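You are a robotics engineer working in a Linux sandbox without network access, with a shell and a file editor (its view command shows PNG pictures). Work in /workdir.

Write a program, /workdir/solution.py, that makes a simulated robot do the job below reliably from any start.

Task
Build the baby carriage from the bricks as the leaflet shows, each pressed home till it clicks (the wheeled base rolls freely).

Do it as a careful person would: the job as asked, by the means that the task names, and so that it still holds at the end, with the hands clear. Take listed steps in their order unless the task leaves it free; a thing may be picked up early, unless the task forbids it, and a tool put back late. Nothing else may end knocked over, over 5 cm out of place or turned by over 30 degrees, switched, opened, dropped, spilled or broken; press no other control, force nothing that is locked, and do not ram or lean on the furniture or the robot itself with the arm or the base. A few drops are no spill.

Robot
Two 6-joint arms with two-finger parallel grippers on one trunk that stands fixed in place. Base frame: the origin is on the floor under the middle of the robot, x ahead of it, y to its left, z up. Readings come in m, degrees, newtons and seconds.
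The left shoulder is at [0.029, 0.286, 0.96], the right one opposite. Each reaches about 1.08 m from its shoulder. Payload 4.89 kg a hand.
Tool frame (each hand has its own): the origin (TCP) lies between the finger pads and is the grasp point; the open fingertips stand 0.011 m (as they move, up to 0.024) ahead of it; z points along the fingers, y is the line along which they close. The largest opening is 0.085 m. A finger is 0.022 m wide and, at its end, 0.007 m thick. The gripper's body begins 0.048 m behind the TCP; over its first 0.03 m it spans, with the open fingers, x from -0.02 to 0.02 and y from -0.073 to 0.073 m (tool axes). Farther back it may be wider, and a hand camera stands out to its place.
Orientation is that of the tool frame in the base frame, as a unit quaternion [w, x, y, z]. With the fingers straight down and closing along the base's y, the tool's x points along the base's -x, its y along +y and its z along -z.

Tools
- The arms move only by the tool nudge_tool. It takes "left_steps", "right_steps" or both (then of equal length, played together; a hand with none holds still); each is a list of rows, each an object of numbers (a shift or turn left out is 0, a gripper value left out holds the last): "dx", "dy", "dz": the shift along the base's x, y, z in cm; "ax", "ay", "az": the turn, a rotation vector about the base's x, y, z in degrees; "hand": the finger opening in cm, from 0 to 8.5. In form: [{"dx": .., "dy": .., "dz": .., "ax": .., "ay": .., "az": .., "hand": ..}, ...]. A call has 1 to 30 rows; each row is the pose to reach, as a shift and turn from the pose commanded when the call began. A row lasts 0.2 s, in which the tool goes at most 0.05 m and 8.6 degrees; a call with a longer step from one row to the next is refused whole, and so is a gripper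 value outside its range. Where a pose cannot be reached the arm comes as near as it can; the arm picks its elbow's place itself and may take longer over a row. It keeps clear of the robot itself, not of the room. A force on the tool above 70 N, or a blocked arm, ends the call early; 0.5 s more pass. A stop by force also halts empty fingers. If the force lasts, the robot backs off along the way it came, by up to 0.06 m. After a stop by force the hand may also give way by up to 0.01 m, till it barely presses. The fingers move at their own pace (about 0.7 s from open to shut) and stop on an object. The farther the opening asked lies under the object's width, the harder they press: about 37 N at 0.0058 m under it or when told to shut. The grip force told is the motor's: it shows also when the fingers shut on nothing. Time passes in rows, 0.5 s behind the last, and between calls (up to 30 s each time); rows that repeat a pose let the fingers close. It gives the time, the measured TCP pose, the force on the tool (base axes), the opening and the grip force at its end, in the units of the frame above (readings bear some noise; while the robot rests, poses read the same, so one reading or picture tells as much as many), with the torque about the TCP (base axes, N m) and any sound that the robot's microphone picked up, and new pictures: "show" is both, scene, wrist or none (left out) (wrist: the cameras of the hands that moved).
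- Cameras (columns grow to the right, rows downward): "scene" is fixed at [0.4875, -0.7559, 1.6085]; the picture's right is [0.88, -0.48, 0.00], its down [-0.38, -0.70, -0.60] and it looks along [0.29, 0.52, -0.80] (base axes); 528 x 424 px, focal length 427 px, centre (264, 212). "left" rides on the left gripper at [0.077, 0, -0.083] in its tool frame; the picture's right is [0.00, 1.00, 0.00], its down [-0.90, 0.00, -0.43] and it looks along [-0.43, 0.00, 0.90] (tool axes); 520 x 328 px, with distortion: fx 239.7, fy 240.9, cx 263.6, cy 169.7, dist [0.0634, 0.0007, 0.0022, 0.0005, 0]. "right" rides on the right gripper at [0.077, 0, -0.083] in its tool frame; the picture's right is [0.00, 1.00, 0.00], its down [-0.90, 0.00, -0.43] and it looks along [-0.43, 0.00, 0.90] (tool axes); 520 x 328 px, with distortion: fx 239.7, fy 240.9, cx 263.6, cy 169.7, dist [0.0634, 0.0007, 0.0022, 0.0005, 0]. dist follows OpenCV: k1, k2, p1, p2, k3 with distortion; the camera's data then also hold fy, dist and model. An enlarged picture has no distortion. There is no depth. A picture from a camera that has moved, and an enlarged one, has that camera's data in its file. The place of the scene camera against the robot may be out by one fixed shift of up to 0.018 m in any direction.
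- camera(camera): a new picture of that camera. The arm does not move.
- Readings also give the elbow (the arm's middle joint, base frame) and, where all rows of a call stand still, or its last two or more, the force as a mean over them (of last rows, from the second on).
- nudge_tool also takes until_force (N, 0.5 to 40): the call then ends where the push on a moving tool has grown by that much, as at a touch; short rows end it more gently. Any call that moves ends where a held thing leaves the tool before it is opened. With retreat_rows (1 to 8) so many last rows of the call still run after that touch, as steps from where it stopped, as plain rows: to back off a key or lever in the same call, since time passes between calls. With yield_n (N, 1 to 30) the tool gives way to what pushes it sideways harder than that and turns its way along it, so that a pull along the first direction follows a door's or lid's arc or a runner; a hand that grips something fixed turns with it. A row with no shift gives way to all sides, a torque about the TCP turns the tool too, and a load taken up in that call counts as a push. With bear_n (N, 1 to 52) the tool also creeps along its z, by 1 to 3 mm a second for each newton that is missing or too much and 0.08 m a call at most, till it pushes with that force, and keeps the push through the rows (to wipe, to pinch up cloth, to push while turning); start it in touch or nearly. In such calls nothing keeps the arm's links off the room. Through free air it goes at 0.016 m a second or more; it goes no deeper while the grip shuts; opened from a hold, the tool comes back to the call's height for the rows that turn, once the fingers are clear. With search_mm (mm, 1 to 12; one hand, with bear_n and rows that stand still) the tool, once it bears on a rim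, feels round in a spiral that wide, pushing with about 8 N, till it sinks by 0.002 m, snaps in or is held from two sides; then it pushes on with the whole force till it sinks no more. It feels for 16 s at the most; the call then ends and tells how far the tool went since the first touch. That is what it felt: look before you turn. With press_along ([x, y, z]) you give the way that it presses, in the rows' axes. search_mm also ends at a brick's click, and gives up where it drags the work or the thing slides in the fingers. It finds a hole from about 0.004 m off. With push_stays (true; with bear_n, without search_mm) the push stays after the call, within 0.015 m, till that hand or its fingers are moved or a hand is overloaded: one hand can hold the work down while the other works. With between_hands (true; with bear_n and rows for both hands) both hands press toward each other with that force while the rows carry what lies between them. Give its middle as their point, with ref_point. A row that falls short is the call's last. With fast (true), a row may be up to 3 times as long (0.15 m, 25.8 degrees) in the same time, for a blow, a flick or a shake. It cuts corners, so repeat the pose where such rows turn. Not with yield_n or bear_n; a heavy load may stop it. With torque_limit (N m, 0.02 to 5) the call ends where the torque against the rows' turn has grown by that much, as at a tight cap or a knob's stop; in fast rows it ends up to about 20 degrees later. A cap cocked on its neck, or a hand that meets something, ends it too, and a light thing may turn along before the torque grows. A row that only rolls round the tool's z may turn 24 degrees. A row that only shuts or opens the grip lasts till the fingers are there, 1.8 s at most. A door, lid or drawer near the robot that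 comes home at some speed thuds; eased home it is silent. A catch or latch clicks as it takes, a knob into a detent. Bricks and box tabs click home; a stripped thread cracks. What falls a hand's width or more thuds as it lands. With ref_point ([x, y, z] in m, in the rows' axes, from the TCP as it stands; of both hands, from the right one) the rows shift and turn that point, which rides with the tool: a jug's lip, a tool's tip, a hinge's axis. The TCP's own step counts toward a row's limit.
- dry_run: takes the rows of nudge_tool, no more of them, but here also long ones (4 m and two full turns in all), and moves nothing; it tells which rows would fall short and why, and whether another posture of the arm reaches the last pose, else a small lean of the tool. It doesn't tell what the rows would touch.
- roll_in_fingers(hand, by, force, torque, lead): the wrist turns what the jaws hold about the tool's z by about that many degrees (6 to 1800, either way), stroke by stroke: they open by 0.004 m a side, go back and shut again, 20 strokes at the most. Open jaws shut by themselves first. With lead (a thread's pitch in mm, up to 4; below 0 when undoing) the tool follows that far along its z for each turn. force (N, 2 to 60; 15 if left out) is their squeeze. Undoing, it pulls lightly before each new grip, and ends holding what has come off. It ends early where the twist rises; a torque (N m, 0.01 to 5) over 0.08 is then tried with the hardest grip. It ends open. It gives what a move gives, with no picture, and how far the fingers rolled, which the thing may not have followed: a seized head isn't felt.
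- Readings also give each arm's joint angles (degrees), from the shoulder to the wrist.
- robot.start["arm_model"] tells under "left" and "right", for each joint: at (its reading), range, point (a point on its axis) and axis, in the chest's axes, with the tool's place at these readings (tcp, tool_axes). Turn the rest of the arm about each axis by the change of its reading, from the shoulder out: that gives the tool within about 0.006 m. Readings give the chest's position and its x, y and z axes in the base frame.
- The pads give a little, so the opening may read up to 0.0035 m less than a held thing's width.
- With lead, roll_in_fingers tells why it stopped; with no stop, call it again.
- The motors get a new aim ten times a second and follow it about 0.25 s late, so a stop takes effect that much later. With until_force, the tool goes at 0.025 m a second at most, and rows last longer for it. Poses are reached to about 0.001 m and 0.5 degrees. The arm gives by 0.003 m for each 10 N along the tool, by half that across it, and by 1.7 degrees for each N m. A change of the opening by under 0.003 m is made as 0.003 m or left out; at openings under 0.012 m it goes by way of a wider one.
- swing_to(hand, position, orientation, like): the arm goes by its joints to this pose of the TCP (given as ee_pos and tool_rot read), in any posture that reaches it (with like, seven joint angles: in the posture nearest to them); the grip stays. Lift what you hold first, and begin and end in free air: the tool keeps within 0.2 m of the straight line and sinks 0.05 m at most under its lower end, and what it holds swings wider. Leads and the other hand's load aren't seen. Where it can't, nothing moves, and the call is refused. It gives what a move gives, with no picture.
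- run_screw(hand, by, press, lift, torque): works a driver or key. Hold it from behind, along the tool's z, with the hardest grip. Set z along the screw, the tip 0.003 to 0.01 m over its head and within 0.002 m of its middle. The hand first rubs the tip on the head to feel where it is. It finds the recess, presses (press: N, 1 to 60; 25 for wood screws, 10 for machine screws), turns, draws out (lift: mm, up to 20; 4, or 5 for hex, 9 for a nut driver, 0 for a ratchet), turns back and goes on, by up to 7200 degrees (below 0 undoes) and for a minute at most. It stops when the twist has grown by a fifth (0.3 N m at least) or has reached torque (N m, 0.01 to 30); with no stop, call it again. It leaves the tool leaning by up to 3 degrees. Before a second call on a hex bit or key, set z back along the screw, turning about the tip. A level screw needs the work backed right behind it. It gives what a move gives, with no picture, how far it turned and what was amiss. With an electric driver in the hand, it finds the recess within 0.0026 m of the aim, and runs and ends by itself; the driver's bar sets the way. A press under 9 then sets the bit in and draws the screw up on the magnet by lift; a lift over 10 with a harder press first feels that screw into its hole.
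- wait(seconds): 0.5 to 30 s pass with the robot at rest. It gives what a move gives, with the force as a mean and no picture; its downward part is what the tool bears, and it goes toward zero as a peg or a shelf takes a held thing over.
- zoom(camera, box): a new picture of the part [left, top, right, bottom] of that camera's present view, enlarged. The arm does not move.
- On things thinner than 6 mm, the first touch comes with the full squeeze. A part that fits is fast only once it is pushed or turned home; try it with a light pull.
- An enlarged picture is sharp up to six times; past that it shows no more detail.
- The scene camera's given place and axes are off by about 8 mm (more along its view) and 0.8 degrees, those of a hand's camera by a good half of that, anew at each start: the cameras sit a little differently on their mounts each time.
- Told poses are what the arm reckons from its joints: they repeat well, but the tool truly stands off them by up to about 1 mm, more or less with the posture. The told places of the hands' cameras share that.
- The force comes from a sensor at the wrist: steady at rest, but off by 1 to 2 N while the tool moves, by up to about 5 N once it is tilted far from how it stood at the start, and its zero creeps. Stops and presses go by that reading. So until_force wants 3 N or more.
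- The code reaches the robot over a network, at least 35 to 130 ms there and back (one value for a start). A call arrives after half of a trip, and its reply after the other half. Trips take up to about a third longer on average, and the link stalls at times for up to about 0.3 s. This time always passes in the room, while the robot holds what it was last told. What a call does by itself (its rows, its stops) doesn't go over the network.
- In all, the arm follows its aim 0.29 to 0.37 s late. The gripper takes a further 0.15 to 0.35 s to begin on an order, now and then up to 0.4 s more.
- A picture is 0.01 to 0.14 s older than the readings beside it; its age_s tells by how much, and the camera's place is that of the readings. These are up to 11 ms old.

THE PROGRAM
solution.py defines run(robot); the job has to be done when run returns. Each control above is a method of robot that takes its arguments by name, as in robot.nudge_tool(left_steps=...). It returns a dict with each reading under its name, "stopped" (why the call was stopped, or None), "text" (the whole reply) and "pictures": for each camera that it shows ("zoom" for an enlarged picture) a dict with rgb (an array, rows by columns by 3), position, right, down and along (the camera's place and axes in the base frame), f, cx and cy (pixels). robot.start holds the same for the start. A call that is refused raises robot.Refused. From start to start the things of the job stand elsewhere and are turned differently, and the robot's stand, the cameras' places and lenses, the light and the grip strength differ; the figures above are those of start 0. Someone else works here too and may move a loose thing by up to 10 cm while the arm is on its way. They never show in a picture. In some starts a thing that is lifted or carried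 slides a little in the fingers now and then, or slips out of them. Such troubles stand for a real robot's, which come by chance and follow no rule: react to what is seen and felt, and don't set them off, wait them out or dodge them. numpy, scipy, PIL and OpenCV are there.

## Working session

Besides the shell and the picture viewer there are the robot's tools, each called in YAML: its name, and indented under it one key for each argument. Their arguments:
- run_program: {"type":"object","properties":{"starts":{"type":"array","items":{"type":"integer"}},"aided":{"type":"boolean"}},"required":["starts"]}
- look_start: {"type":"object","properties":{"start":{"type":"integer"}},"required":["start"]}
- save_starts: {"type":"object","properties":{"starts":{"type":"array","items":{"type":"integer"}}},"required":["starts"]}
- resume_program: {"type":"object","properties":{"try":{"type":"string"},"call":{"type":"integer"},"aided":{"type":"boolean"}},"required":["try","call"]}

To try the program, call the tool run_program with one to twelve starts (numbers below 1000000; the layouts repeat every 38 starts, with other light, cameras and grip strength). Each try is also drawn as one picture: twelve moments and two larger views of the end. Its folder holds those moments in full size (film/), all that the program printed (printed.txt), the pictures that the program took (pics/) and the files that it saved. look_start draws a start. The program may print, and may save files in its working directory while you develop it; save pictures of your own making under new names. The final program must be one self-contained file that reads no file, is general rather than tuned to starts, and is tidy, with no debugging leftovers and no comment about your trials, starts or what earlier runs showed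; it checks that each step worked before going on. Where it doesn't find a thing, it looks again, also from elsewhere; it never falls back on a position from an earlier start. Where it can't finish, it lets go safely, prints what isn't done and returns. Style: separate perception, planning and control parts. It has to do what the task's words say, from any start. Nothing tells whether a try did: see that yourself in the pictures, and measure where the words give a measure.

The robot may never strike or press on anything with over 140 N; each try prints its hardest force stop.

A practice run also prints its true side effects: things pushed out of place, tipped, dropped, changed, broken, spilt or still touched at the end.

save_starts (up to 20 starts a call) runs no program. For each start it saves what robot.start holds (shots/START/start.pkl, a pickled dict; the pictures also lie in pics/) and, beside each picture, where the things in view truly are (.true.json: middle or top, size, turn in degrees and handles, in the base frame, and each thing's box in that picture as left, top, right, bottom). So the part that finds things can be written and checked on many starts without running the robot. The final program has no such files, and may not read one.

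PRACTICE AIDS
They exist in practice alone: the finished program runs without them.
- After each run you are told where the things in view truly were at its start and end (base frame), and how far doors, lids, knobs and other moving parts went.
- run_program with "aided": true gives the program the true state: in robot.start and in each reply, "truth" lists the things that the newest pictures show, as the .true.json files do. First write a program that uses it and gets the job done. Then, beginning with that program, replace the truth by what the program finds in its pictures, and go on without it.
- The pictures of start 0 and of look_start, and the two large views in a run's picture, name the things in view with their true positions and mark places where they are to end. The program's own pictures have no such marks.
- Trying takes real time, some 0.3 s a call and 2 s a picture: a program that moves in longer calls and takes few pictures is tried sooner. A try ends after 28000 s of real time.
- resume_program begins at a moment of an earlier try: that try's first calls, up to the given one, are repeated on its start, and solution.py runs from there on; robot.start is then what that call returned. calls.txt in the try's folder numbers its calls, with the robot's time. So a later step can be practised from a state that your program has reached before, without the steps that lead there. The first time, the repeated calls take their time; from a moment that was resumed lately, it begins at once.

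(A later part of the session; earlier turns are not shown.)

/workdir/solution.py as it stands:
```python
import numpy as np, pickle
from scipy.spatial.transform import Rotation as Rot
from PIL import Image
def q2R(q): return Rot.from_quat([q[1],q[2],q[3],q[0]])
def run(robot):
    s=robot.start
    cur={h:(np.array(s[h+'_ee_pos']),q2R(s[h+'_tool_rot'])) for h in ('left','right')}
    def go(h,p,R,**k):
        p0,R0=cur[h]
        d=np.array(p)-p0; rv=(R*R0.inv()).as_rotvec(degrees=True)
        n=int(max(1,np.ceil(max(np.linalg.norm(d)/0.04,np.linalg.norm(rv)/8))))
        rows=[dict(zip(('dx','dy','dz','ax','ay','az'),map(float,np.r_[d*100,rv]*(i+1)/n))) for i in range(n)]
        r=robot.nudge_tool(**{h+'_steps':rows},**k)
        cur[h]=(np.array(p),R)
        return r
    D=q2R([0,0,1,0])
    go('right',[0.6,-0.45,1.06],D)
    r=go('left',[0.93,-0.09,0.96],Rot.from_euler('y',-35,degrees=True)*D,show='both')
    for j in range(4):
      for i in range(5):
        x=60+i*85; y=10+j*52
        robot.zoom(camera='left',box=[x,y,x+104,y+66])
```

View /workdir/dev/top0.png

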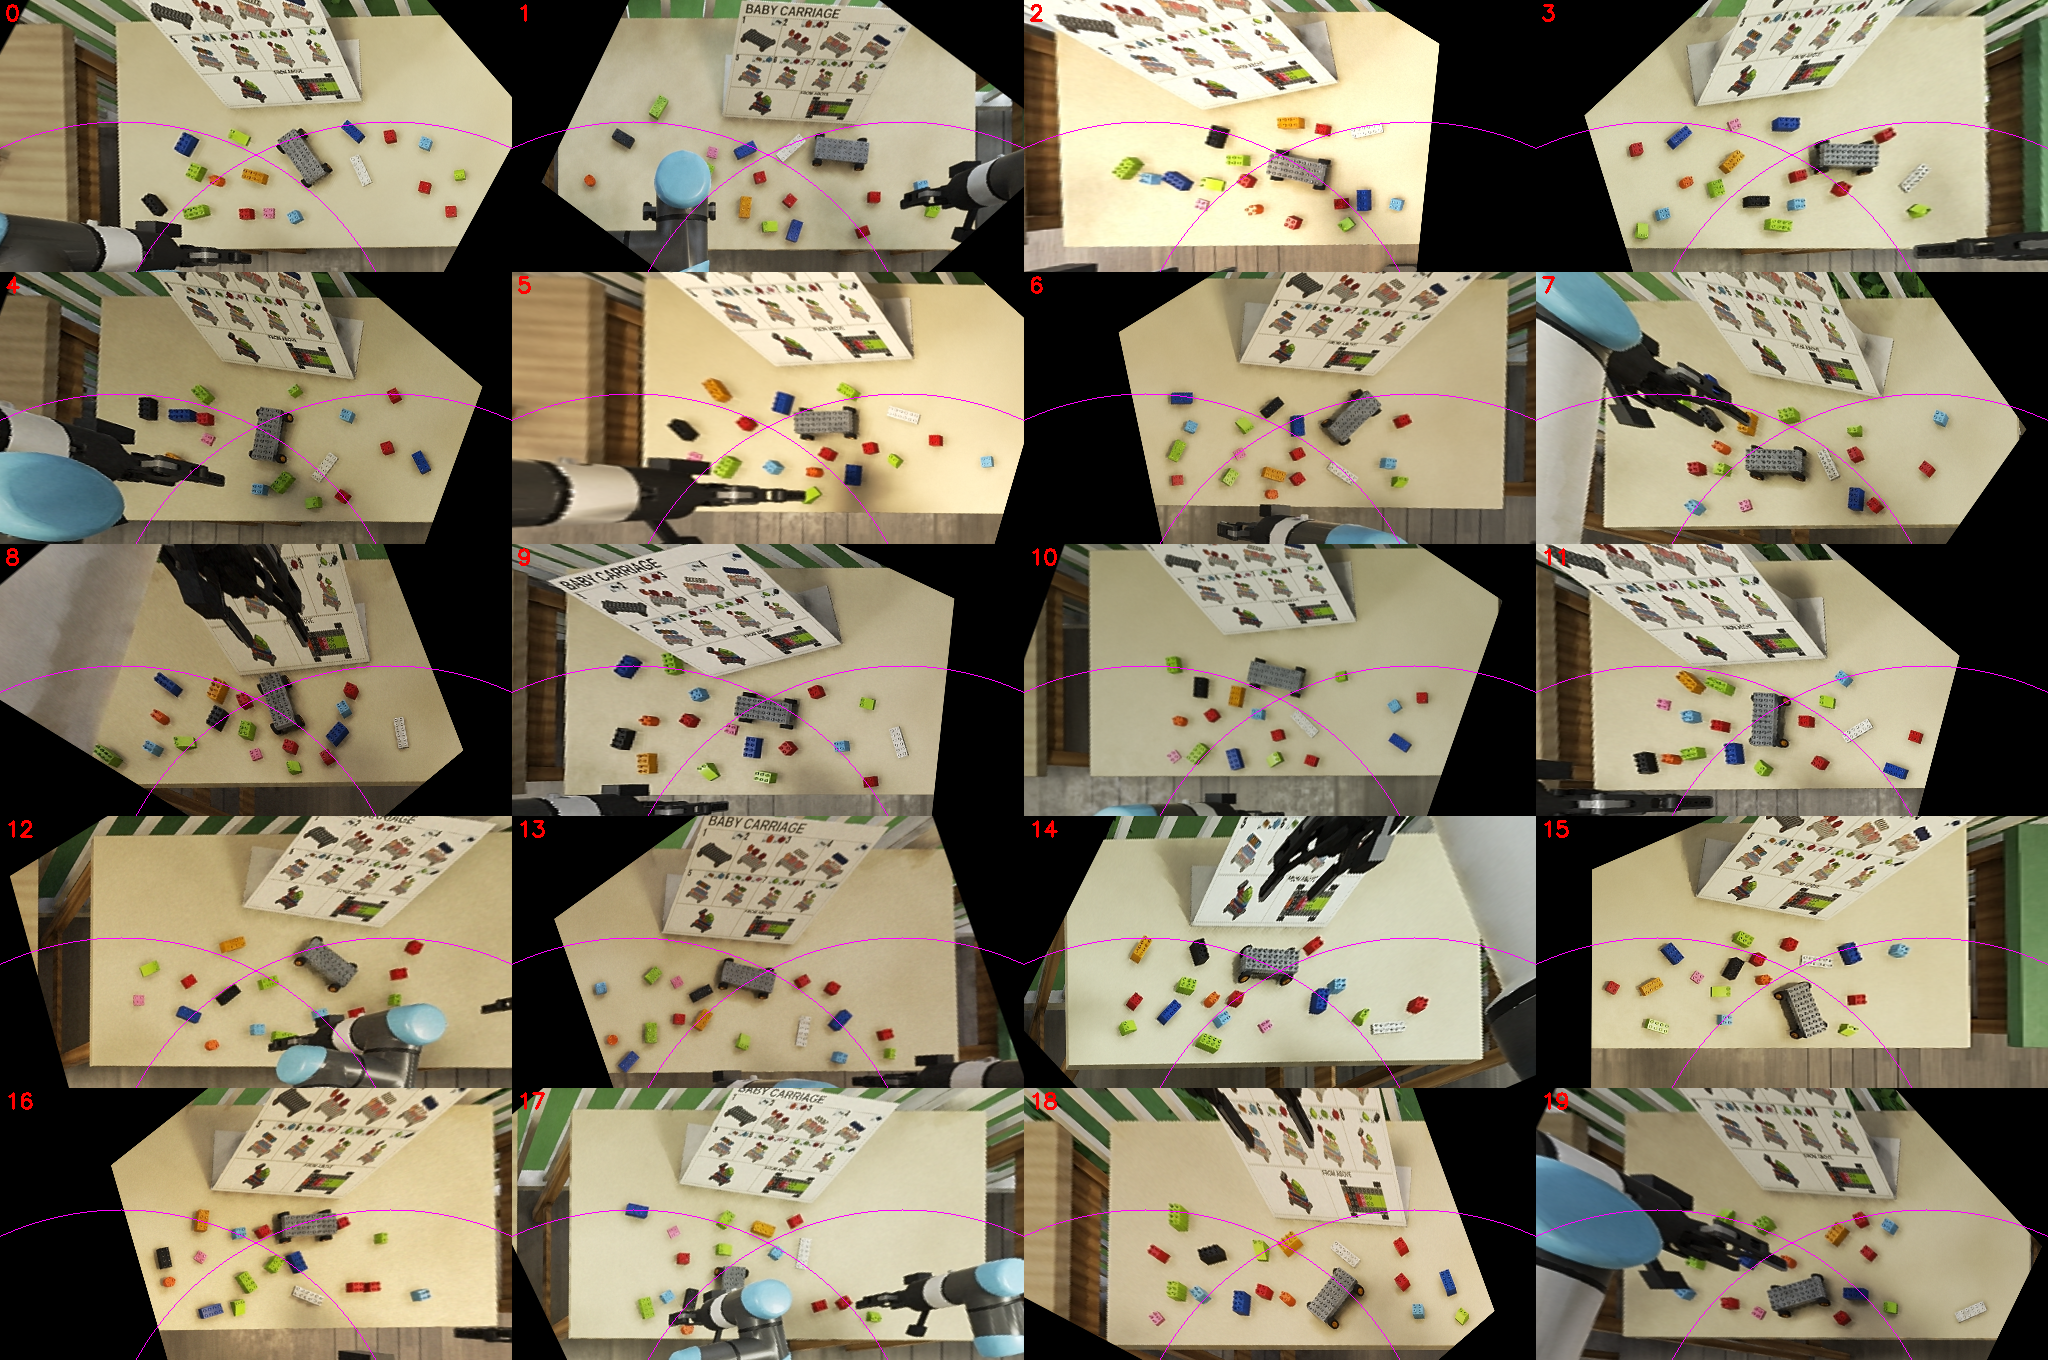

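```bash
cd /workdir; cat > dev/explib.py <<'E'
import numpy as np, pickle
from scipy.spatial.transform import Rotation as Rot
np.set_printoptions(precision=4,suppress=True,linewidth=200)
def q2R(q): return Rot.from_quat([q[1],q[2],q[3],q[0]])
D=q2R([0,0,1,0])
def down(yaw,tilt=0): return Rot.from_euler('z',yaw,degrees=True)*Rot.from_euler('y',-tilt,degrees=True)*D
class X:
    def __init__(s,robot):
        s.r=robot; s.last=robot.start; s.sync('left'); s.sync('right')
    cur={}
    def sync(s,h): s.cur[h]=(np.array(s.last[h+'_ee_pos']),q2R(s.last[h+'_tool_rot']))
    def go(s,h,p=None,R=None,hand=None,step=0.04,hold=0,tag='',**k):
        p0,R0=s.cur[h]
        p=p0 if p is None else np.array(p,float); R=R0 if R is None else R
        d=p-p0; rv=(R*R0.inv()).as_rotvec(degrees=True)
        n=int(max(1,np.ceil(max(np.linalg.norm(d)/step,np.linalg.norm(rv)/8))))
        rows=[dict(zip(('dx','dy','dz','ax','ay','az'),map(float,np.r_[d*100,rv]*(i+1)/n))) for i in range(n)]
        rows+=[dict(rows[-1]) for _ in range(hold)]
        if hand is not None:
            for r in rows: r['hand']=hand
        r=s.last=s.r.nudge_tool(**{h+'_steps':rows},**k)
        s.cur[h]=(p,R)
        extra=[l for l in r['text'].split('\n') if not l.startswith(('left_','right_','chest','t:','left joints','right joints'))]
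        e=(q2R(r[h+'_tool_rot'])*R.inv()).as_rotvec(degrees=True)
        print(tag,r['t'],h,np.array(r[h+'_ee_pos']),'err',((np.array(r[h+'_ee_pos'])-p)*1000).round(1),e.round(2),'F',r[h+'_contact_force'],'T',r[h+'_torque'],'w',r[h+'_gripper_width'],r[h+'_finger_force'],r['stopped'],extra)
        if r['stopped'] or 'bear_n' in k: s.sync(h)
        return r
E
cat > dev/e1.py <<'E'
def run(robot):
    x=X(robot)
    th=robot.start['truth']; 
    print(type(th), [t['name'] for t in th])
    h='right'
    P=np.array([0.70,-0.42])
    x.go(h,[*P,0.80],down(0),show='both')
    for w in (8.5,7,5.5,4.5,3.8,3.2,2,0):
        x.go(h,hand=w,hold=3,tag=f'w{w}')
        x.go(h,[*P,0.772])
        x.go(h,[*P,0.745],until_force=4,step=0.002,tag='touch')
        x.go(h,[*P,0.78])
    x.go(h,[*P,0.80],hold=3)
    for d in (0.0002,0.0004,0.0006,0.001,0.0006,0.0002,-0.0002):
        x.go(h,[P[0]+d,P[1]+d,0.80],tag=f'small {d}')
    for a in (0.1,0.3,0.6,0.3,0):
        x.go(h,R=down(a),tag=f'rot {a}')
    r=x.go(h,hold=5)
    print(r.keys())
    print(robot.dry_run(right_steps=[dict(dx=25),dict(dx=27),dict(dx=28),dict(dx=30),dict(dx=35)]))
E
cat dev/explib.py dev/e1.py > solution.py; python3 -c "
import json
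for t in json.load(open('shots/19/pics/000_scene.true.json'))['things']: print(t['name'],t['centre'],t['yaw'])"
```

```text
grey wheeled base [0.706, -0.03, 0.758] 106.0
red two-by-two brick [0.945, -0.213, 0.752] 23.0
red two-by-two brick [0.638, -0.157, 0.752] -53.0
orange round brick [0.814, 0.014, 0.752] 75.0
white two-by-six building plate [0.661, -0.557, 0.745] 114.0
blue two-by-four brick [0.827, 0.134, 0.752] -34.0
blue two-by-four brick [0.714, -0.199, 0.752] -91.0
light blue two-by-two brick [0.717, 0.341, 0.752] -44.0
yellow two-by-four brick [0.9, -0.138, 0.752] -39.0
light blue two-by-two brick [0.924, -0.303, 0.752] 58.0
pink two-by-two building plate [0.655, 0.115, 0.745] 59.0
red two-by-two brick [0.683, 0.198, 0.752] -86.0
light green two-by-four brick [0.826, 0.305, 0.752] -13.0
red two-by-two brick [0.841, -0.238, 0.752] -41.0
light green two-by-three brick [0.928, 0.091, 0.752] -57.0
light green two-by-two sloped brick [0.671, -0.308, 0.752] -91.0
```

run_program:
  starts: [19]
  aided: true

```text
start 19: the program ran to its end; ended at 67 s after 48 calls; force stops 0; side effects: none; picture: runs/007_start19/film.png
truly, at the start (base frame, m): grey wheeled base middle [0.706, -0.03, 0.758], turned 106.0 degrees; red two-by-two brick middle [0.945, -0.213, 0.752], turned 23.0 degrees; red two-by-two brick middle [0.638, -0.157, 0.752], turned -53.0 degrees; orange round brick middle [0.814, 0.014, 0.752], turned 75.0 degrees; white two-by-six building plate middle [0.661, -0.557, 0.745], turned 114.0 degrees; blue two-by-four brick middle [0.827, 0.134, 0.752], turned -34.0 degrees; blue two-by-four brick middle [0.714, -0.199, 0.752], turned -91.0 degrees; light blue two-by-two brick middle [0.717, 0.341, 0.752], turned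 -44.0 degrees; yellow two-by-four brick middle [0.9, -0.138, 0.752], turned -39.0 degrees; light blue two-by-two brick middle [0.924, -0.303, 0.752], turned 58.0 degrees; pink two-by-two building plate middle [0.655, 0.115, 0.745], turned 59.0 degrees; red two-by-two brick middle [0.683, 0.198, 0.752], turned -86.0 degrees; light green two-by-four brick middle [0.826, 0.305, 0.752], turned -13.0 degrees; red two-by-two brick middle [0.841, -0.238, 0.752], turned -41.0 degrees; light green two-by-three brick middle [0.928, 0.091, 0.752], turned -57.0 degrees; light green two-by-two sloped brick middle [0.671, -0.308, 0.752], turned -91.0 degrees
truly, at the end (base frame, m): grey wheeled base middle [0.706, -0.03, 0.758], turned 106.0 degrees; red two-by-two brick middle [0.945, -0.213, 0.752], turned 23.0 degrees; orange round brick middle [0.814, 0.014, 0.752], turned 75.0 degrees; white two-by-six building plate middle [0.661, -0.557, 0.745], turned 114.0 degrees; blue two-by-four brick middle [0.827, 0.134, 0.752], turned -34.0 degrees; blue two-by-four brick middle [0.714, -0.199, 0.752], turned -91.0 degrees; light blue two-by-two brick middle [0.717, 0.341, 0.752], turned -44.0 degrees; yellow two-by-four brick middle [0.9, -0.138, 0.752], turned -39.0 degrees; light blue two-by-two brick middle [0.924, -0.303, 0.752], turned 58.0 degrees; pink two-by-two building plate middle [0.655, 0.115, 0.745], turned 59.0 degrees; red two-by-two brick middle [0.683, 0.198, 0.752], turned -86.0 degrees; light green two-by-four brick middle [0.826, 0.305, 0.752], turned -13.0 degrees; red two-by-two brick middle [0.841, -0.238, 0.752], turned -41.0 degrees; light green two-by-three brick middle [0.928, 0.091, 0.752], turned -57.0 degrees; light green two-by-two sloped brick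 middle [0.671, -0.308, 0.752], turned -91.0 degrees; black two-by-four brick middle [0.909, 0.35, 0.752], turned 131.0 degrees
 base', 'centre': [0.706, -0.03, 0.758], 'size': [0.16, 0.09, 0.036], 'yaw': 106.0, 'tilt': 0, 'foot_top_z': [0.74, 0.776]}, {'name': 'red two-by-two brick', 'centre': [0.945, -0.213, 0.752], 'size': [0.032, 0.032, 0.023], 'yaw': 23.0, 'tilt': 0, 'foot_top_z': [0.74, 0.763]}, {'name': 'orange round brick', 'centre': [0.814, 0.014, 0.752], 'size': [0.032, 0.032, 0.023], 'yaw': 75.0, 'tilt': 0, 'foot_top_z': [0.74, 0.763]}, {'name': 'white two-by-six building plate', 'centre': [0.661, -0.557, 0.745], 'size': [0.096, 0.032, 0.011], 'yaw': 114.0, 'tilt': 0, 'foot_top_z': [0.74, 0.751]}, {'name': 'blue two-by-four brick', 'centre': [0.827, 0.134, 0.752], 'size': [0.064, 0.032, 0.023], 'yaw': -34.0, 'tilt': 0, 'foot_top_z': [0.74, 0.763]}, {'name': 'blue two-by-four brick', 'centre': [0.714, -0.199, 0.752], 'size': [0.064, 0.032, 0.023], 'yaw': -91.0, 'tilt': 0, 'foot_top_z': [0.74, 0.763]}, {'name': 'light blue two-by-two brick', 'centre': [0.717, 0.341, 0.752], 'size': [0.032, 0.032, 0.023], 'yaw': -44.0, 'tilt': 0, 'foot_top_z': [0.74, 0.763]}, {'name': 'yellow two-by-four brick', 'centre': [0.9, -0.138, 0.752], 'size': [0.064, 0.032, 0.023], 'yaw': -39.0, 'tilt': 0, 'foot_top_z': [0.74, 0.763]}, {'name': 'light blue two-by-two brick', 'centre': [0.924, -0.303, 0.752], 'size': [0.032, 0.032, 0.023], 'yaw': 58.0, 'tilt': 0, 'foot_top_z': [0.74, 0.763]}, {'name': 'pink two-by-two building plate', 'centre': [0.655, 0.115, 0.745], 'size': [0.032, 0.032, 0.011], 'yaw': 59.0, 'tilt': 0, 'foot_top_z': [0.74, 0.751]}, {'name': 'red two-by-two brick', 'centre': [0.683, 0.198, 0.752], 'size': [0.032, 0.032, 0.023], 'yaw': -86.0, 'tilt': 0, 'foot_top_z': [0.74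, 0.763]}, {'name': 'light green two-by-four brick', 'centre': [0.826, 0.305, 0.752], 'size': [0.064, 0.032, 0.023], 'yaw': -13.0, 'tilt': 0, 'foot_top_z': [0.74, 0.763]}, {'name': 'red two-by-two brick', 'centre': [0.841, -0.238, 0.752], 'size': [0.032, 0.032, 0.023], 'yaw': -41.0, 'tilt': 0, 'foot_top_z': [0.74, 0.763]}, {'name': 'light green two-by-three brick', 'centre': [0.928, 0.091, 0.752], 'size': [0.048, 0.032, 0.023], 'yaw': -57.0, 'tilt': 0, 'foot_top_z': [0.74, 0.763]}, {'name': 'light green two-by-two sloped brick', 'centre': [0.671, -0.308, 0.752], 'size': [0.032, 0.032, 0.023], 'yaw': -91.0, 'tilt': 0, 'foot_top_z': [0.74, 0.763]}, {'name': 'black two-by-four brick', 'centre': [0.909, 0.35, 0.752], 'size': [0.064, 0.032, 0.023], 'yaw': 131.0, 'tilt': 0, 'foot_top_z': [0.74, 0.763]}], 'pictures': {}}
```

```bash
cd /workdir; cat runs/*start19/printed.txt | cut -c1-330 | head -60
```

```text
<class 'list'> ['grey wheeled base', 'red two-by-two brick', 'red two-by-two brick', 'orange round brick', 'white two-by-six building plate', 'blue two-by-four brick', 'blue two-by-four brick', 'light blue two-by-two brick', 'yellow two-by-four brick', 'light blue two-by-two brick', 'pink two-by-two building plate', 'red two-by-
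 2.4 right [ 0.7001 -0.42    0.7997] err [ 0.1  0.  -0.3] [0.11 0.11 0.  ] F [0.7, 0.5, -0.1] T [-0.07, 0.11, -0.01] w 0.0852 0.0 None []
w8.5 3.9 right [ 0.7001 -0.4199  0.7998] err [ 0.1  0.1 -0.2] [0. 0. 0.] F [0.3, 0.4, -0.1] T [-0.04, 0.06, 0.01] w 0.0852 0.1 None []
 4.9 right [ 0.6996 -0.4195  0.772 ] err [-0.4  0.5  0. ] [0. 0. 0.] F [0.2, 0.5, 0.0] T [-0.08, 0.03, 0.01] w 0.0852 0.0 None []
touch 8.2 right [ 0.7001 -0.4199  0.7511] err [0.1 0.1 6.1] [0. 0. 0.] F [0.1, 0.1, 0.5] T [-0.02, -0.01, 0.01] w 0.0852 0.6 stopped in row 13 (right hand): the force on the tool changed by as much as was asked; the commanded pose now lies on the row's line, as far along as the tool got ["stopped in row 13 (right hand): the forc
 9.2 right [ 0.6998 -0.4198  0.7801] err [-0.2  0.2  0.1] [ 0.   -0.11  0.  ] F [-0.2, 0.6, -0.4] T [-0.09, -0.01, 0.0] w 0.0852 0.2 None []
w7 11.1 right [ 0.6999 -0.4198  0.7801] err [-0.1  0.2  0.1] [ 0.   -0.11  0.  ] F [0.3, 0.6, -0.3] T [-0.07, 0.06, -0.01] w 0.0704 0.0 None []
 12.1 right [ 0.7001 -0.42    0.7719] err [ 0.1  0.  -0.1] [0. 0. 0.] F [0.2, 0.5, 0.5] T [-0.05, 0.05, 0.01] w 0.0704 0.1 None []
touch 14.9 right [ 0.6999 -0.4198  0.7564] err [-0.1  0.2 11.4] [0. 0. 0.] F [0.3, 0.3, 0.9] T [-0.06, 0.07, -0.01] w 0.0704 0.1 stopped in row 11 (right hand): the force on the tool changed by as much as was asked; the commanded pose now lies on the row's line, as far along as the tool got ["stopped in row 11 (right hand): the 
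 15.9 right [ 0.7002 -0.42    0.78  ] err [0.2 0.  0. ] [ 0.   -0.11  0.  ] F [0.0, 0.0, -0.5] T [-0.01, 0.03, -0.02] w 0.0704 0.1 None []
w5.5 17.9 right [ 0.7002 -0.4199  0.7801] err [0.2 0.1 0.1] [ 0.   -0.11  0.  ] F [-0.3, 0.3, -0.4] T [-0.07, -0.03, -0.03] w 0.0553 0.0 None []
 18.8 right [ 0.6997 -0.4208  0.7718] err [-0.3 -0.8 -0.2] [ 0.   -0.11  0.  ] F [0.5, 0.5, -0.2] T [-0.06, 0.11, 0.02] w 0.0553 0.1 None []
touch 21.1 right [ 0.7001 -0.4201  0.7599] err [ 0.1 -0.1 14.9] [ 0.   -0.11  0.  ] F [-0.1, 0.1, 0.9] T [-0.01, 0.04, 0.0] w 0.0553 0.4 stopped in row 8 (right hand): the force on the tool changed by as much as was asked; the commanded pose now lies on the row's line, as far along as the tool got ["stopped in row 8 (right hand)
 22.1 right [ 0.7    -0.4201  0.7796] err [ 0.  -0.1 -0.4] [0. 0. 0.] F [0.1, 0.1, -0.7] T [-0.01, 0.05, -0.01] w 0.0553 0.1 None []
w4.5 24.1 right [ 0.7001 -0.4201  0.7797] err [ 0.1 -0.1 -0.3] [0. 0. 0.] F [0.0, 0.4, -0.6] T [-0.05, 0.03, 0.0] w 0.0452 0.0 None []
 25.0 right [ 0.7002 -0.4201  0.7724] err [ 0.2 -0.1  0.4] [0. 0. 0.] F [0.1, 0.2, -0.1] T [-0.03, 0.02, -0.02] w 0.0452 0.0 None []
touch 27.2 right [ 0.7001 -0.4201  0.7621] err [ 0.1 -0.1 17.1] [0. 0. 0.] F [-0.3, 0.4, 0.9] T [-0.04, -0.01, 0.02] w 0.0452 0.1 stopped in row 8 (right hand): the force on the tool changed by as much as was asked; the commanded pose now lies on the row's line, as far along as the tool got ["stopped in row 8 (right hand): the f
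 28.2 right [ 0.7    -0.4202  0.7794] err [ 0.  -0.2 -0.6] [ 0.   -0.11  0.  ] F [0.2, 0.3, -0.6] T [-0.05, 0.05, -0.02] w 0.0452 0.1 None []
w3.8 30.1 right [ 0.7001 -0.4202  0.7795] err [ 0.1 -0.2 -0.5] [ 0.   -0.11  0.  ] F [0.5, 0.3, -0.9] T [-0.05, 0.09, -0.02] w 0.0384 0.1 None []
 31.1 right [ 0.6991 -0.4197  0.772 ] err [-0.9  0.3  0. ] [0. 0. 0.] F [0.2, 0.6, -0.2] T [-0.11, 0.03, -0.02] w 0.0384 0.1 None []
touch 33.1 right [ 0.6999 -0.4197  0.7628] err [-0.1  0.3 17.8] [0. 0. 0.] F [0.4, 0.4, 0.3] T [-0.05, 0.08, 0.0] w 0.0384 0.0 stopped in row 7 (right hand): the force on the tool changed by as much as was asked; the commanded pose now lies on the row's line, as far along as the tool got ["stopped in row 7 (right hand): the forc
 34.1 right [ 0.6999 -0.4199  0.7803] err [-0.1  0.1  0.3] [-0.11 -0.11 -0.  ] F [-0.3, -0.3, -0.6] T [0.05, -0.03, -0.03] w 0.0384 0.0 None []
w3.2 35.9 right [ 0.7    -0.4199  0.7804] err [0.  0.1 0.4] [-0.11 -0.11 -0.  ] F [-0.1, -0.1, -0.3] T [0.02, 0.0, -0.02] w 0.0325 0.1 None []
 36.8 right [ 0.6996 -0.4199  0.7723] err [-0.4  0.1  0.3] [0. 0. 0.] F [-0.1, -0.1, -0.4] T [0.01, 0.01, -0.01] w 0.0325 0.0 None []
touch 38.8 right [ 0.6995 -0.4202  0.7638] err [-0.5 -0.2 18.8] [ 0.   -0.11  0.  ] F [0.3, 0.3, 1.5] T [-0.02, 0.06, 0.0] w 0.0325 0.0 stopped in row 7 (right hand): the force on the tool changed by as much as was asked; the commanded pose now lies on the row's line, as far along as the tool got ["stopped in row 7 (right hand):
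 39.8 right [ 0.7004 -0.4208  0.7799] err [ 0.4 -0.8 -0.1] [-0.11  0.   -0.  ] F [-0.2, 0.4, 0.1] T [-0.06, 0.0, -0.03] w 0.0325 0.2 None []
w2 41.7 right [ 0.7004 -0.4206  0.7798] err [ 0.4 -0.6 -0.2] [-0.11  0.   -0.  ] F [0.0, 0.6, 0.0] T [-0.09, 0.03, -0.02] w 0.0204 0.1 None []
 42.7 right [ 0.7006 -0.4205  0.7717] err [ 0.6 -0.5 -0.3] [0. 0. 0.] F [-0.7, 0.7, -0.1] T [-0.09, -0.06, 0.01] w 0.0204 0.0 None []
touch 44.6 right [ 0.7004 -0.4202  0.7642] err [ 0.4 -0.2 19.2] [0. 0. 0.] F [-0.6, 0.3, 0.8] T [-0.03, -0.06, 0.01] w 0.0204 0.1 stopped in row 6 (right hand): the force on the tool changed by as much as was asked; the commanded pose now lies on the row's line, as far along as the tool got ["stopped in row 6 (right hand): the f
 45.5 right [ 0.6996 -0.42    0.7798] err [-0.4  0.  -0.2] [-0.11  0.   -0.  ] F [0.1, 0.6, -0.6] T [-0.09, 0.06, -0.03] w 0.0204 0.1 None []
w0 47.7 right [ 0.6997 -0.42    0.7798] err [-0.3  0.  -0.2] [-0.11  0.   -0.  ] F [0.5, 1.0, -0.4] T [-0.14, 0.11, -0.03] w 0.0 28.9 None []
 48.7 right [ 0.6994 -0.4198  0.7722] err [-0.6  0.2  0.2] [-0.11  0.   -0.  ] F [0.0, 0.8, 0.3] T [-0.13, 0.05, -0.01] w 0.0 28.2 None []
touch 50.6 right [ 0.6995 -0.4198  0.764 ] err [-0.5  0.2 19. ] [-0.11  0.   -0.  ] F [0.5, 0.6, 1.2] T [-0.06, 0.11, -0.01] w 0.0 28.6 stopped in row 6 (right hand): the force on the tool changed by as much as was asked; the commanded pose now lies on the row's line, as far along as the tool got ["stopped in row 6 (right hand):
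 51.5 right [ 0.7004 -0.4202  0.78  ] err [ 0.4 -0.2  0. ] [-0.   -0.11  0.  ] F [-0.7, 0.5, -0.6] T [-0.07, -0.06, -0.01] w 0.0 28.4 None []
 53.1 right [ 0.7001 -0.4201  0.8005] err [ 0.1 -0.1  0.5] [0. 0. 0.] F [0.3, 0.4, -0.8] T [-0.06, 0.09, -0.03] w 0.0 28.3 None []
small 0.0002 54.1 right [ 0.7001 -0.4201  0.8004] err [-0.1 -0.3  0.4] [0. 0. 0.] F [0.4, 0.2, -1.0] T [-0.04, 0.09, -0.03] w 0.0 28.5 None []
small 0.0004 55.0 right [ 0.7006 -0.4193  0.8003] err [0.2 0.3 0.3] [0. 0. 0.] F [0.4, 0.4, -0.2] T [-0.06, 0.1, -0.02] w 0.0 28.2 None []
small 0.0006 56.0 right [ 0.7006 -0.4192  0.8003] err [0.  0.2 0.3] [0. 0. 0.] F [0.2, 0.4, -0.3] T [-0.06, 0.06, -0.02] w 0.0 27.8 None []
small 0.001 57.0 right [ 0.7006 -0.4192  0.8003] err [-0.4 -0.2  0.3] [0. 0. 0.] F [0.3, 0.0, -0.5] T [-0.01, 0.07, -0.02] w 0.0 28.9 None []
small 0.0006 58.0 right [ 0.7007 -0.4192  0.8003] err [0.1 0.2 0.3] [0. 0. 0.] F [0.1, 0.1, -0.5] T [-0.02, 0.06, -0.03] w 0.0 28.6 None []
small 0.0002 58.9 right [ 0.7004 -0.4203  0.8002] err [ 0.2 -0.5  0.2] [0. 0. 0.] F [0.3, 0.5, 0.0] T [-0.07, 0.07, -0.03] w 0.0 28.6 None []
small -0.0002 59.9 right [ 0.7003 -0.4203  0.8003] err [ 0.5 -0.1  0.3] [0. 0. 0.] F [0.3, 0.3, -0.6] T [-0.03, 0.07, -0.02] w 0.0 28.4 None []
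rot 0.1 60.9 right [ 0.7004 -0.4203  0.8002] err [ 0.6 -0.1  0.2] [ 0.23  0.23 -0.1 ] F [-0.1, 0.0, -0.6] T [0.0, -0.01, -0.03] w 0.0 28.3 None []
rot 0.3 61.8 right [ 0.7004 -0.4203  0.8002] err [ 0.6 -0.1  0.2] [ 0.23  0.23 -0.3 ] F [0.2, 0.0, -0.5] T [0.0, 0.04, -0.03] w 0.0 28.7 None []
rot 0.6 62.8 right [ 0.7004 -0.4203  0.8002] err [ 0.6 -0.1  0.2] [ 0.23  0.23 -0.14] F [0.3, 0.3, -0.3] T [-0.06, 0.04, -0.02] w 0.0 28.3 None []
rot 0.3 63.8 right [ 0.7004 -0.4203  0.8002] err [ 0.6 -0.1  0.2] [0.23 0.23 0.16] F [0.5, 0.2, -0.4] T [-0.02, 0.08, -0.03] w 0.0 28.2 None []
rot 0 64.7 right [ 0.7004 -0.4203  0.8002] err [ 0.6 -0.1  0.2] [0.23 0.23 0.  ] F [0.1, 0.3, -0.5] T [-0.03, 0.03, -0.01] w 0.0 29.0 None []
 66.7 right [ 0.7004 -0.4203  0.8002] err [ 0.6 -0.1  0.2] [0.23 0.23 0.  ] F [0.0, 0.1, -0.3] T [-0.01, 0.0, -0.03] w 0.0 28.3 None []
dict_keys(['stopped', 'text', 't', 'left_ee_pos', 'left_tool_rot', 'left_contact_force', 'left_mean force', 'left_torque', 'left_gripper_width', 'left_finger_force', 'left_joint angles', 'left_elbow', 'right_ee_pos', 'right_tool_rot', 'right_contact_force', 'right_mean force', 'right_torque', 'right_gripper_width', 'right_finger
{'stopped': None, 'text': 'right hand would fall short: row 4, 5 (row 4: joint 3 at its end (1 is at the shoulder); short by 0.018 m and 0.0 degrees; no clear posture reaches the last pose from here)', 'right hand would fall short': 'row 4, 5 (row 4: joint 3 at its end (1 is at the shoulder); short by 0.018 m and 0.0 degrees; no
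```

```bash
cd /workdir; sed -i "s/print(tag,r\['t'\]/LOG(tag,r['t']/; s/,r\['stopped'\],extra)/,[e[:200] for e in extra])/" dev/explib.py; cat >> dev/explib.py <<'E'
def LOG(*a):
    with open('log.txt','a') as f: print(*a,file=f)
def uv(yaw): a=np.radians(yaw); return np.array([np.cos(a),np.sin(a)]),np.array([-np.sin(a),np.cos(a)])
E
cat > dev/e2.py <<'E'
def run(robot):
    x=X(robot)
    h='right'
    B=np.array([0.706,-0.03]); yb=106
    u,v=uv(yb)
    P=np.array([0.638,-0.157]); yaw=37
    x.go('left',[0.55,0.45,1.05])
    x.go(h,[*(P+0.02*uv(yaw)[0]),0.83],down(yaw),hand=4.5,hold=2,show='both')
    robot.zoom(camera=h,box=[160,90,360,216])
    x.go(h,[*P,0.80],show='wrist')
    x.go(h,[*P,0.7698],hold=1)
    x.go(h,hand=0,tag='grip',show='wrist')
    robot.zoom(camera=h,box=[160,140,360,266])
    x.go(h,[*P,0.83])
    T=B+u*0.016*(4-5)
    x.go(h,[*T,0.83],down(yb),show='both')
    x.go(h,[*T,0.812],down(yb),show='wrist')
    robot.zoom(camera=h,box=[130,90,390,254])
    r=x.go(h,[*T,0.79],until_force=4,step=0.002,tag='touch',show='wrist')
    r=x.go(h,bear_n=30,search_mm=4,hold=3,tag='search',show='wrist'); LOG(r['text']); LOG(r.keys())
    x.go(h,hand=4.5,tag='open',show='wrist')
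    x.go(h,[*T,0.85],show='both')
    robot.zoom(camera=h,box=[130,70,390,234])
E
cat dev/explib.py dev/e2.py > solution.py
cat > dev/sheet.py <<'E'
import sys,glob,cv2,numpy as np
def sheet(fs,out='dev/v.png',cols=3,w=520):
    ims=[]
    for f in fs:
        im=cv2.imread(f) if isinstance(f,str) else f
        s=w/im.shape[1]; im=cv2.resize(im,None,fx=s,fy=s,interpolation=cv2.INTER_AREA if s<1 else cv2.INTER_CUBIC)
        if isinstance(f,str): cv2.putText(im,f.split('/')[-1][:-4],(4,16),0,0.5,(255,0,255),1)
        ims.append(im)
    rows=[]
    for i in range(0,len(ims),cols):
        r=ims[i:i+cols]; H=max(a.shape[0] for a in r)
        R=np.zeros((H,w*cols,3),np.uint8)
        for j,a in enumerate(r): R[:a.shape[0],j*w:j*w+a.shape[1]]=a[:,:w]
        rows.append(R)
    cv2.imwrite(out,np.vstack(rows))
if __name__=='__main__':
    sheet(sys.argv[3:],cols=int(sys.argv[1]),w=int(sys.argv[2]))
E
```

```text
(no output)
```

run_program:
  starts: [19]

```text
start 19: the program ran to its end; ended at 37 s after 16 calls; force stops 0; side effects: none; picture: runs/008_start19/film.png
truly, at the start (base frame, m): grey wheeled base middle [0.706, -0.03, 0.758], turned 106.0 degrees; red two-by-two brick middle [0.945, -0.213, 0.752], turned 23.0 degrees; red two-by-two brick middle [0.638, -0.157, 0.752], turned -53.0 degrees; orange round brick middle [0.814, 0.014, 0.752], turned 75.0 degrees; white two-by-six building plate middle [0.661, -0.557, 0.745], turned 114.0 degrees; blue two-by-four brick middle [0.827, 0.134, 0.752], turned -34.0 degrees; blue two-by-four brick middle [0.714, -0.199, 0.752], turned -91.0 degrees; light blue two-by-two brick middle [0.717, 0.341, 0.752], turned -44.0 degrees; yellow two-by-four brick middle [0.9, -0.138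, 0.752], turned -39.0 degrees; light blue two-by-two brick middle [0.924, -0.303, 0.752], turned 58.0 degrees; pink two-by-two building plate middle [0.655, 0.115, 0.745], turned 59.0 degrees; red two-by-two brick middle [0.683, 0.198, 0.752], turned -86.0 degrees; light green two-by-four brick middle [0.826, 0.305, 0.752], turned -13.0 degrees; red two-by-two brick middle [0.841, -0.238, 0.752], turned -41.0 degrees; light green two-by-three brick middle [0.928, 0.091, 0.752], turned -57.0 degrees; light green two-by-two sloped brick middle [0.671, -0.308, 0.752], turned -91.0 degrees
truly, at the end (base frame, m): grey wheeled base middle [0.706, -0.029, 0.758], turned 106.0 degrees; red two-by-two brick middle [0.945, -0.213, 0.752], turned 23.0 degrees; red two-by-two brick middle [0.638, -0.156, 0.752], turned -53.0 degrees; orange round brick middle [0.814, 0.014, 0.752], turned 75.0 degrees; white two-by-six building plate middle [0.661, -0.557, 0.745], turned 114.0 degrees; blue two-by-four brick middle [0.827, 0.134, 0.752], turned -34.0 degrees; blue two-by-four brick middle [0.714, -0.199, 0.752], turned -91.0 degrees; light blue two-by-two brick middle [0.717, 0.341, 0.752], turned -44.0 degrees; yellow two-by-four brick middle [0.9, -0.138, 0.752], turned -39.0 degrees; light blue two-by-two brick middle [0.924, -0.303, 0.752], turned 58.0 degrees; pink two-by-two building plate middle [0.655, 0.115, 0.745], turned 59.0 degrees; red two-by-two brick middle [0.683, 0.198, 0.752], turned -86.0 degrees; light green two-by-four brick middle [0.826, 0.305, 0.752], turned -13.0 degrees; red two-by-two brick middle [0.841, -0.238, 0.752], turned -41.0 degrees; light green two-by-three brick middle [0.928, 0.091, 0.752], turned -57.0 degrees; light green two-by-two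 sloped brick middle [0.671, -0.308, 0.752], turned -91.0 degrees
```

```bash
cd /workdir; R=$(ls -d runs/* | tail -1); ls $R; grep -v "^left_\|^chest" $R/log.txt | cut -c1-420; python3 dev/sheet.py 4 520 $(ls $R/pics/*.png | grep -v 000_)
```

```text
calls.txt
film
film.png
log.txt
pics
printed.txt
solution.py
 1.9 left [0.5499 0.4492 1.0499] err [-0.1 -0.8 -0.1] [-0.11 -0.11  0.  ] F [0.0, 0.1, 0.2] T [-0.01, -0.01, -0.01] w 0.0852 0.0 []
 4.5 right [ 0.6539 -0.1448  0.8301] err [-0.1  0.2  0.1] [ 0.07 -0.22  0.09] F [-0.3, 0.5, -0.2] T [-0.06, -0.01, 0.02] w 0.0452 0.1 []
 5.6 right [ 0.6376 -0.1568  0.8001] err [-0.4  0.2  0.1] [ 0.07 -0.22  0.09] F [0.3, 0.5, -0.3] T [-0.07, 0.08, -0.01] w 0.0452 0.1 []
 6.8 right [ 0.6373 -0.1564  0.7702] err [-0.7  0.6  0.4] [ 0.07 -0.22  0.09] F [-0.1, 0.2, -0.1] T [-0.03, 0.02, 0.01] w 0.0452 0.1 []
grip 8.8 right [ 0.6374 -0.1565  0.7702] err [-0.6  0.5  0.4] [-0.07 -0.15  0.09] F [-0.6, 0.1, 3.0] T [-0.05, 0.03, 0.01] w 0.0316 38.8 []
 10.4 right [ 0.6377 -0.1567  0.83  ] err [-0.3  0.3  0. ] [ 0.07 -0.22  0.09] F [0.2, 0.7, -0.6] T [-0.1, 0.05, -0.01] w 0.0204 0.1 ['stopped in row 2 (right hand): the held thing left the tool; the commanded pose is now the measured one']
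 12.9 right [ 0.7099 -0.0456  0.8297] err [-0.5 -0.2 -0.3] [-0.18  0.14  0.1 ] F [0.3, -0.3, 0.1] T [0.04, 0.07, -0.02] w 0.0 31.7 []
 13.9 right [ 0.7108 -0.0454  0.8122] err [ 0.4 -0.   0.2] [-0.02  0.16  0.01] F [0.2, 0.6, -0.5] T [-0.07, 0.03, 0.01] w 0.0 31.6 []
touch 16.3 right [ 0.7102 -0.0455  0.8004] err [-0.2 -0.1 10.4] [-0.02  0.16  0.01] F [-0.3, 0.6, 0.8] T [-0.08, -0.04, -0.01] w 0.0 29.2 ["stopped in row 9 (right hand): the force on the tool changed by as much as was asked; the commanded pose now lies on the row's line, as far along as the tool got"]
search 33.7 right [ 0.7095 -0.0438  0.8004] err [-0.7  1.7  0. ] [0. 0. 0.] F [-2.0, 0.1, 8.3] T [-0.11, 0.09, 0.0] w 0.0 31.3 ['the right tool went since the first touch: [-0.0004, 0.0015, 0.0]']
t: 33.7
right_ee_pos: [0.7095, -0.0438, 0.8004]
right_tool_rot: [0.001, 0.799, -0.602, -0.001]
right_contact_force: [-2.0, 0.1, 8.3]
right_mean force: [-1.6, 0.15, 8.06]
right_torque: [-0.11, 0.09, 0.0]
right_gripper_width: 0.0
right_finger_force: 31.3
right_joint angles: [19.8, 46.5, 0.0, 75.9, 122.3, 90.0, -86.3]
right_elbow: [0.3481, -0.3092, 1.2521]
right joints allow a turn about the tool's z of: [260.0, -80.0]
the right tool went since the first touch: [-0.0004, 0.0015, 0.0]
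dict_keys(['stopped', 'text', 't', 'left_ee_pos', 'left_tool_rot', 'left_contact_force', 'left_mean force', 'left_torque', 'left_gripper_width', 'left_finger_force', 'left_joint angles', 'left_elbow', 'right_ee_pos', 'right_tool_rot', 'right_contact_force', 'right_mean force', 'right_torque', 'right_gripper_width', 'right_finger_force', 'right_joint angles', 'right_elbow', "right joints allow a turn about the tool's 
open 35.7 right [ 0.7094 -0.0441  0.8003] err [-0.1 -0.3 -0.1] [0. 0. 0.] F [0.2, 0.4, 0.1] T [-0.05, 0.04, -0.02] w 0.0449 0.0 []
 36.9 right [ 0.7108 -0.0457  0.8465] err [ 0.4 -0.3 -3.5] [0. 0. 0.] F [-0.6, -0.2, -0.5] T [0.04, -0.04, -0.02] w 0.0449 0.1 []
```

View /workdir/dev/v.png

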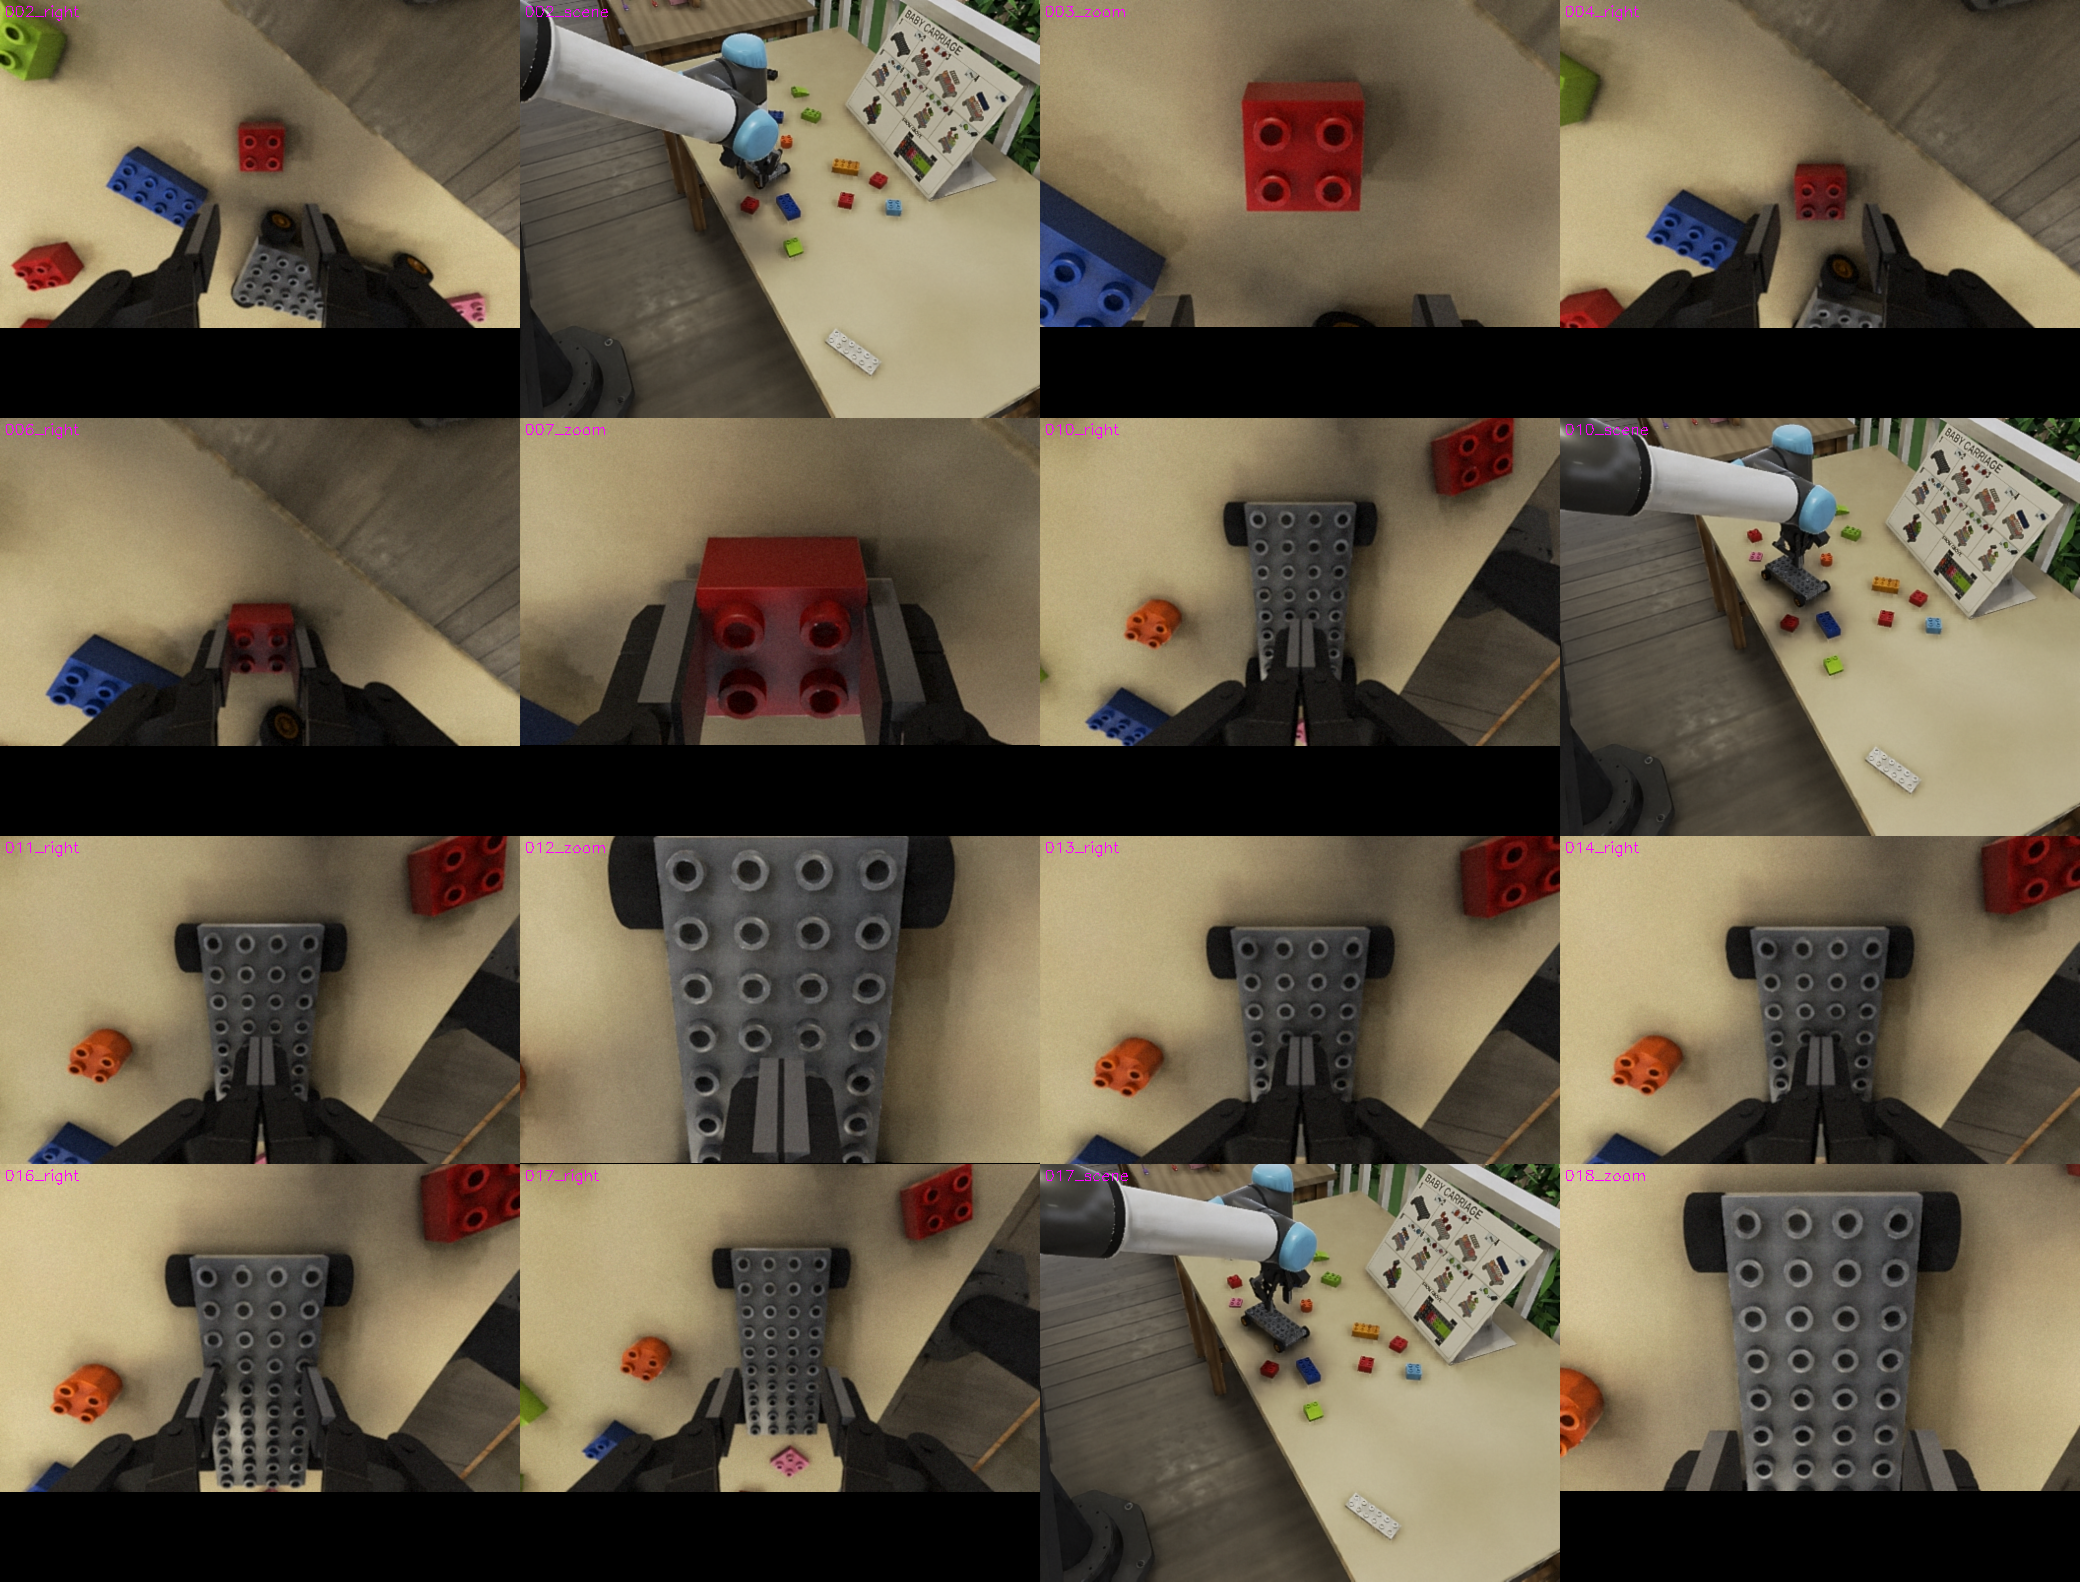

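```bash
cd /workdir; cat > dev/e3.py <<'E'
def run(robot):
    x=X(robot)
    h='right'
    th=[t for t in robot.start['truth'] if t['name'].startswith('red')]
    t=min(th,key=lambda t:np.hypot(t['centre'][0]-0.6,t['centre'][1]+0.3))
    P=np.array(t['centre'][:2]); yaw=(t['yaw']+45)%90-45
    x.go('left',[0.55,0.45,1.05])
    x.go(h,[*P,0.83],down(yaw),hand=4.5,hold=2)
    for dz,step,w in ((0.006,0.04,0),(0.006,0.04,0),(0.002,0.04,0),(0.010,0.04,0),(0.006,0.01,0),(0.006,0.04,2.6),(0.013,0.04,0),(0.015,0.04,0)):
        x.go(h,[*P,0.7638+dz],hold=1)
        x.go(h,hand=w,tag=f'grip {dz} {step} {w}')
        x.go(h,[*P,0.83],step=step,tag='lift')
        x.go(h,[*P,0.7638+dz+0.0005],tag='down')
        x.go(h,hand=4.5,tag='open')
        x.go(h,[*P,0.80])
E
cat dev/explib.py dev/e3.py > solution.py
```

```text
(no output)
```

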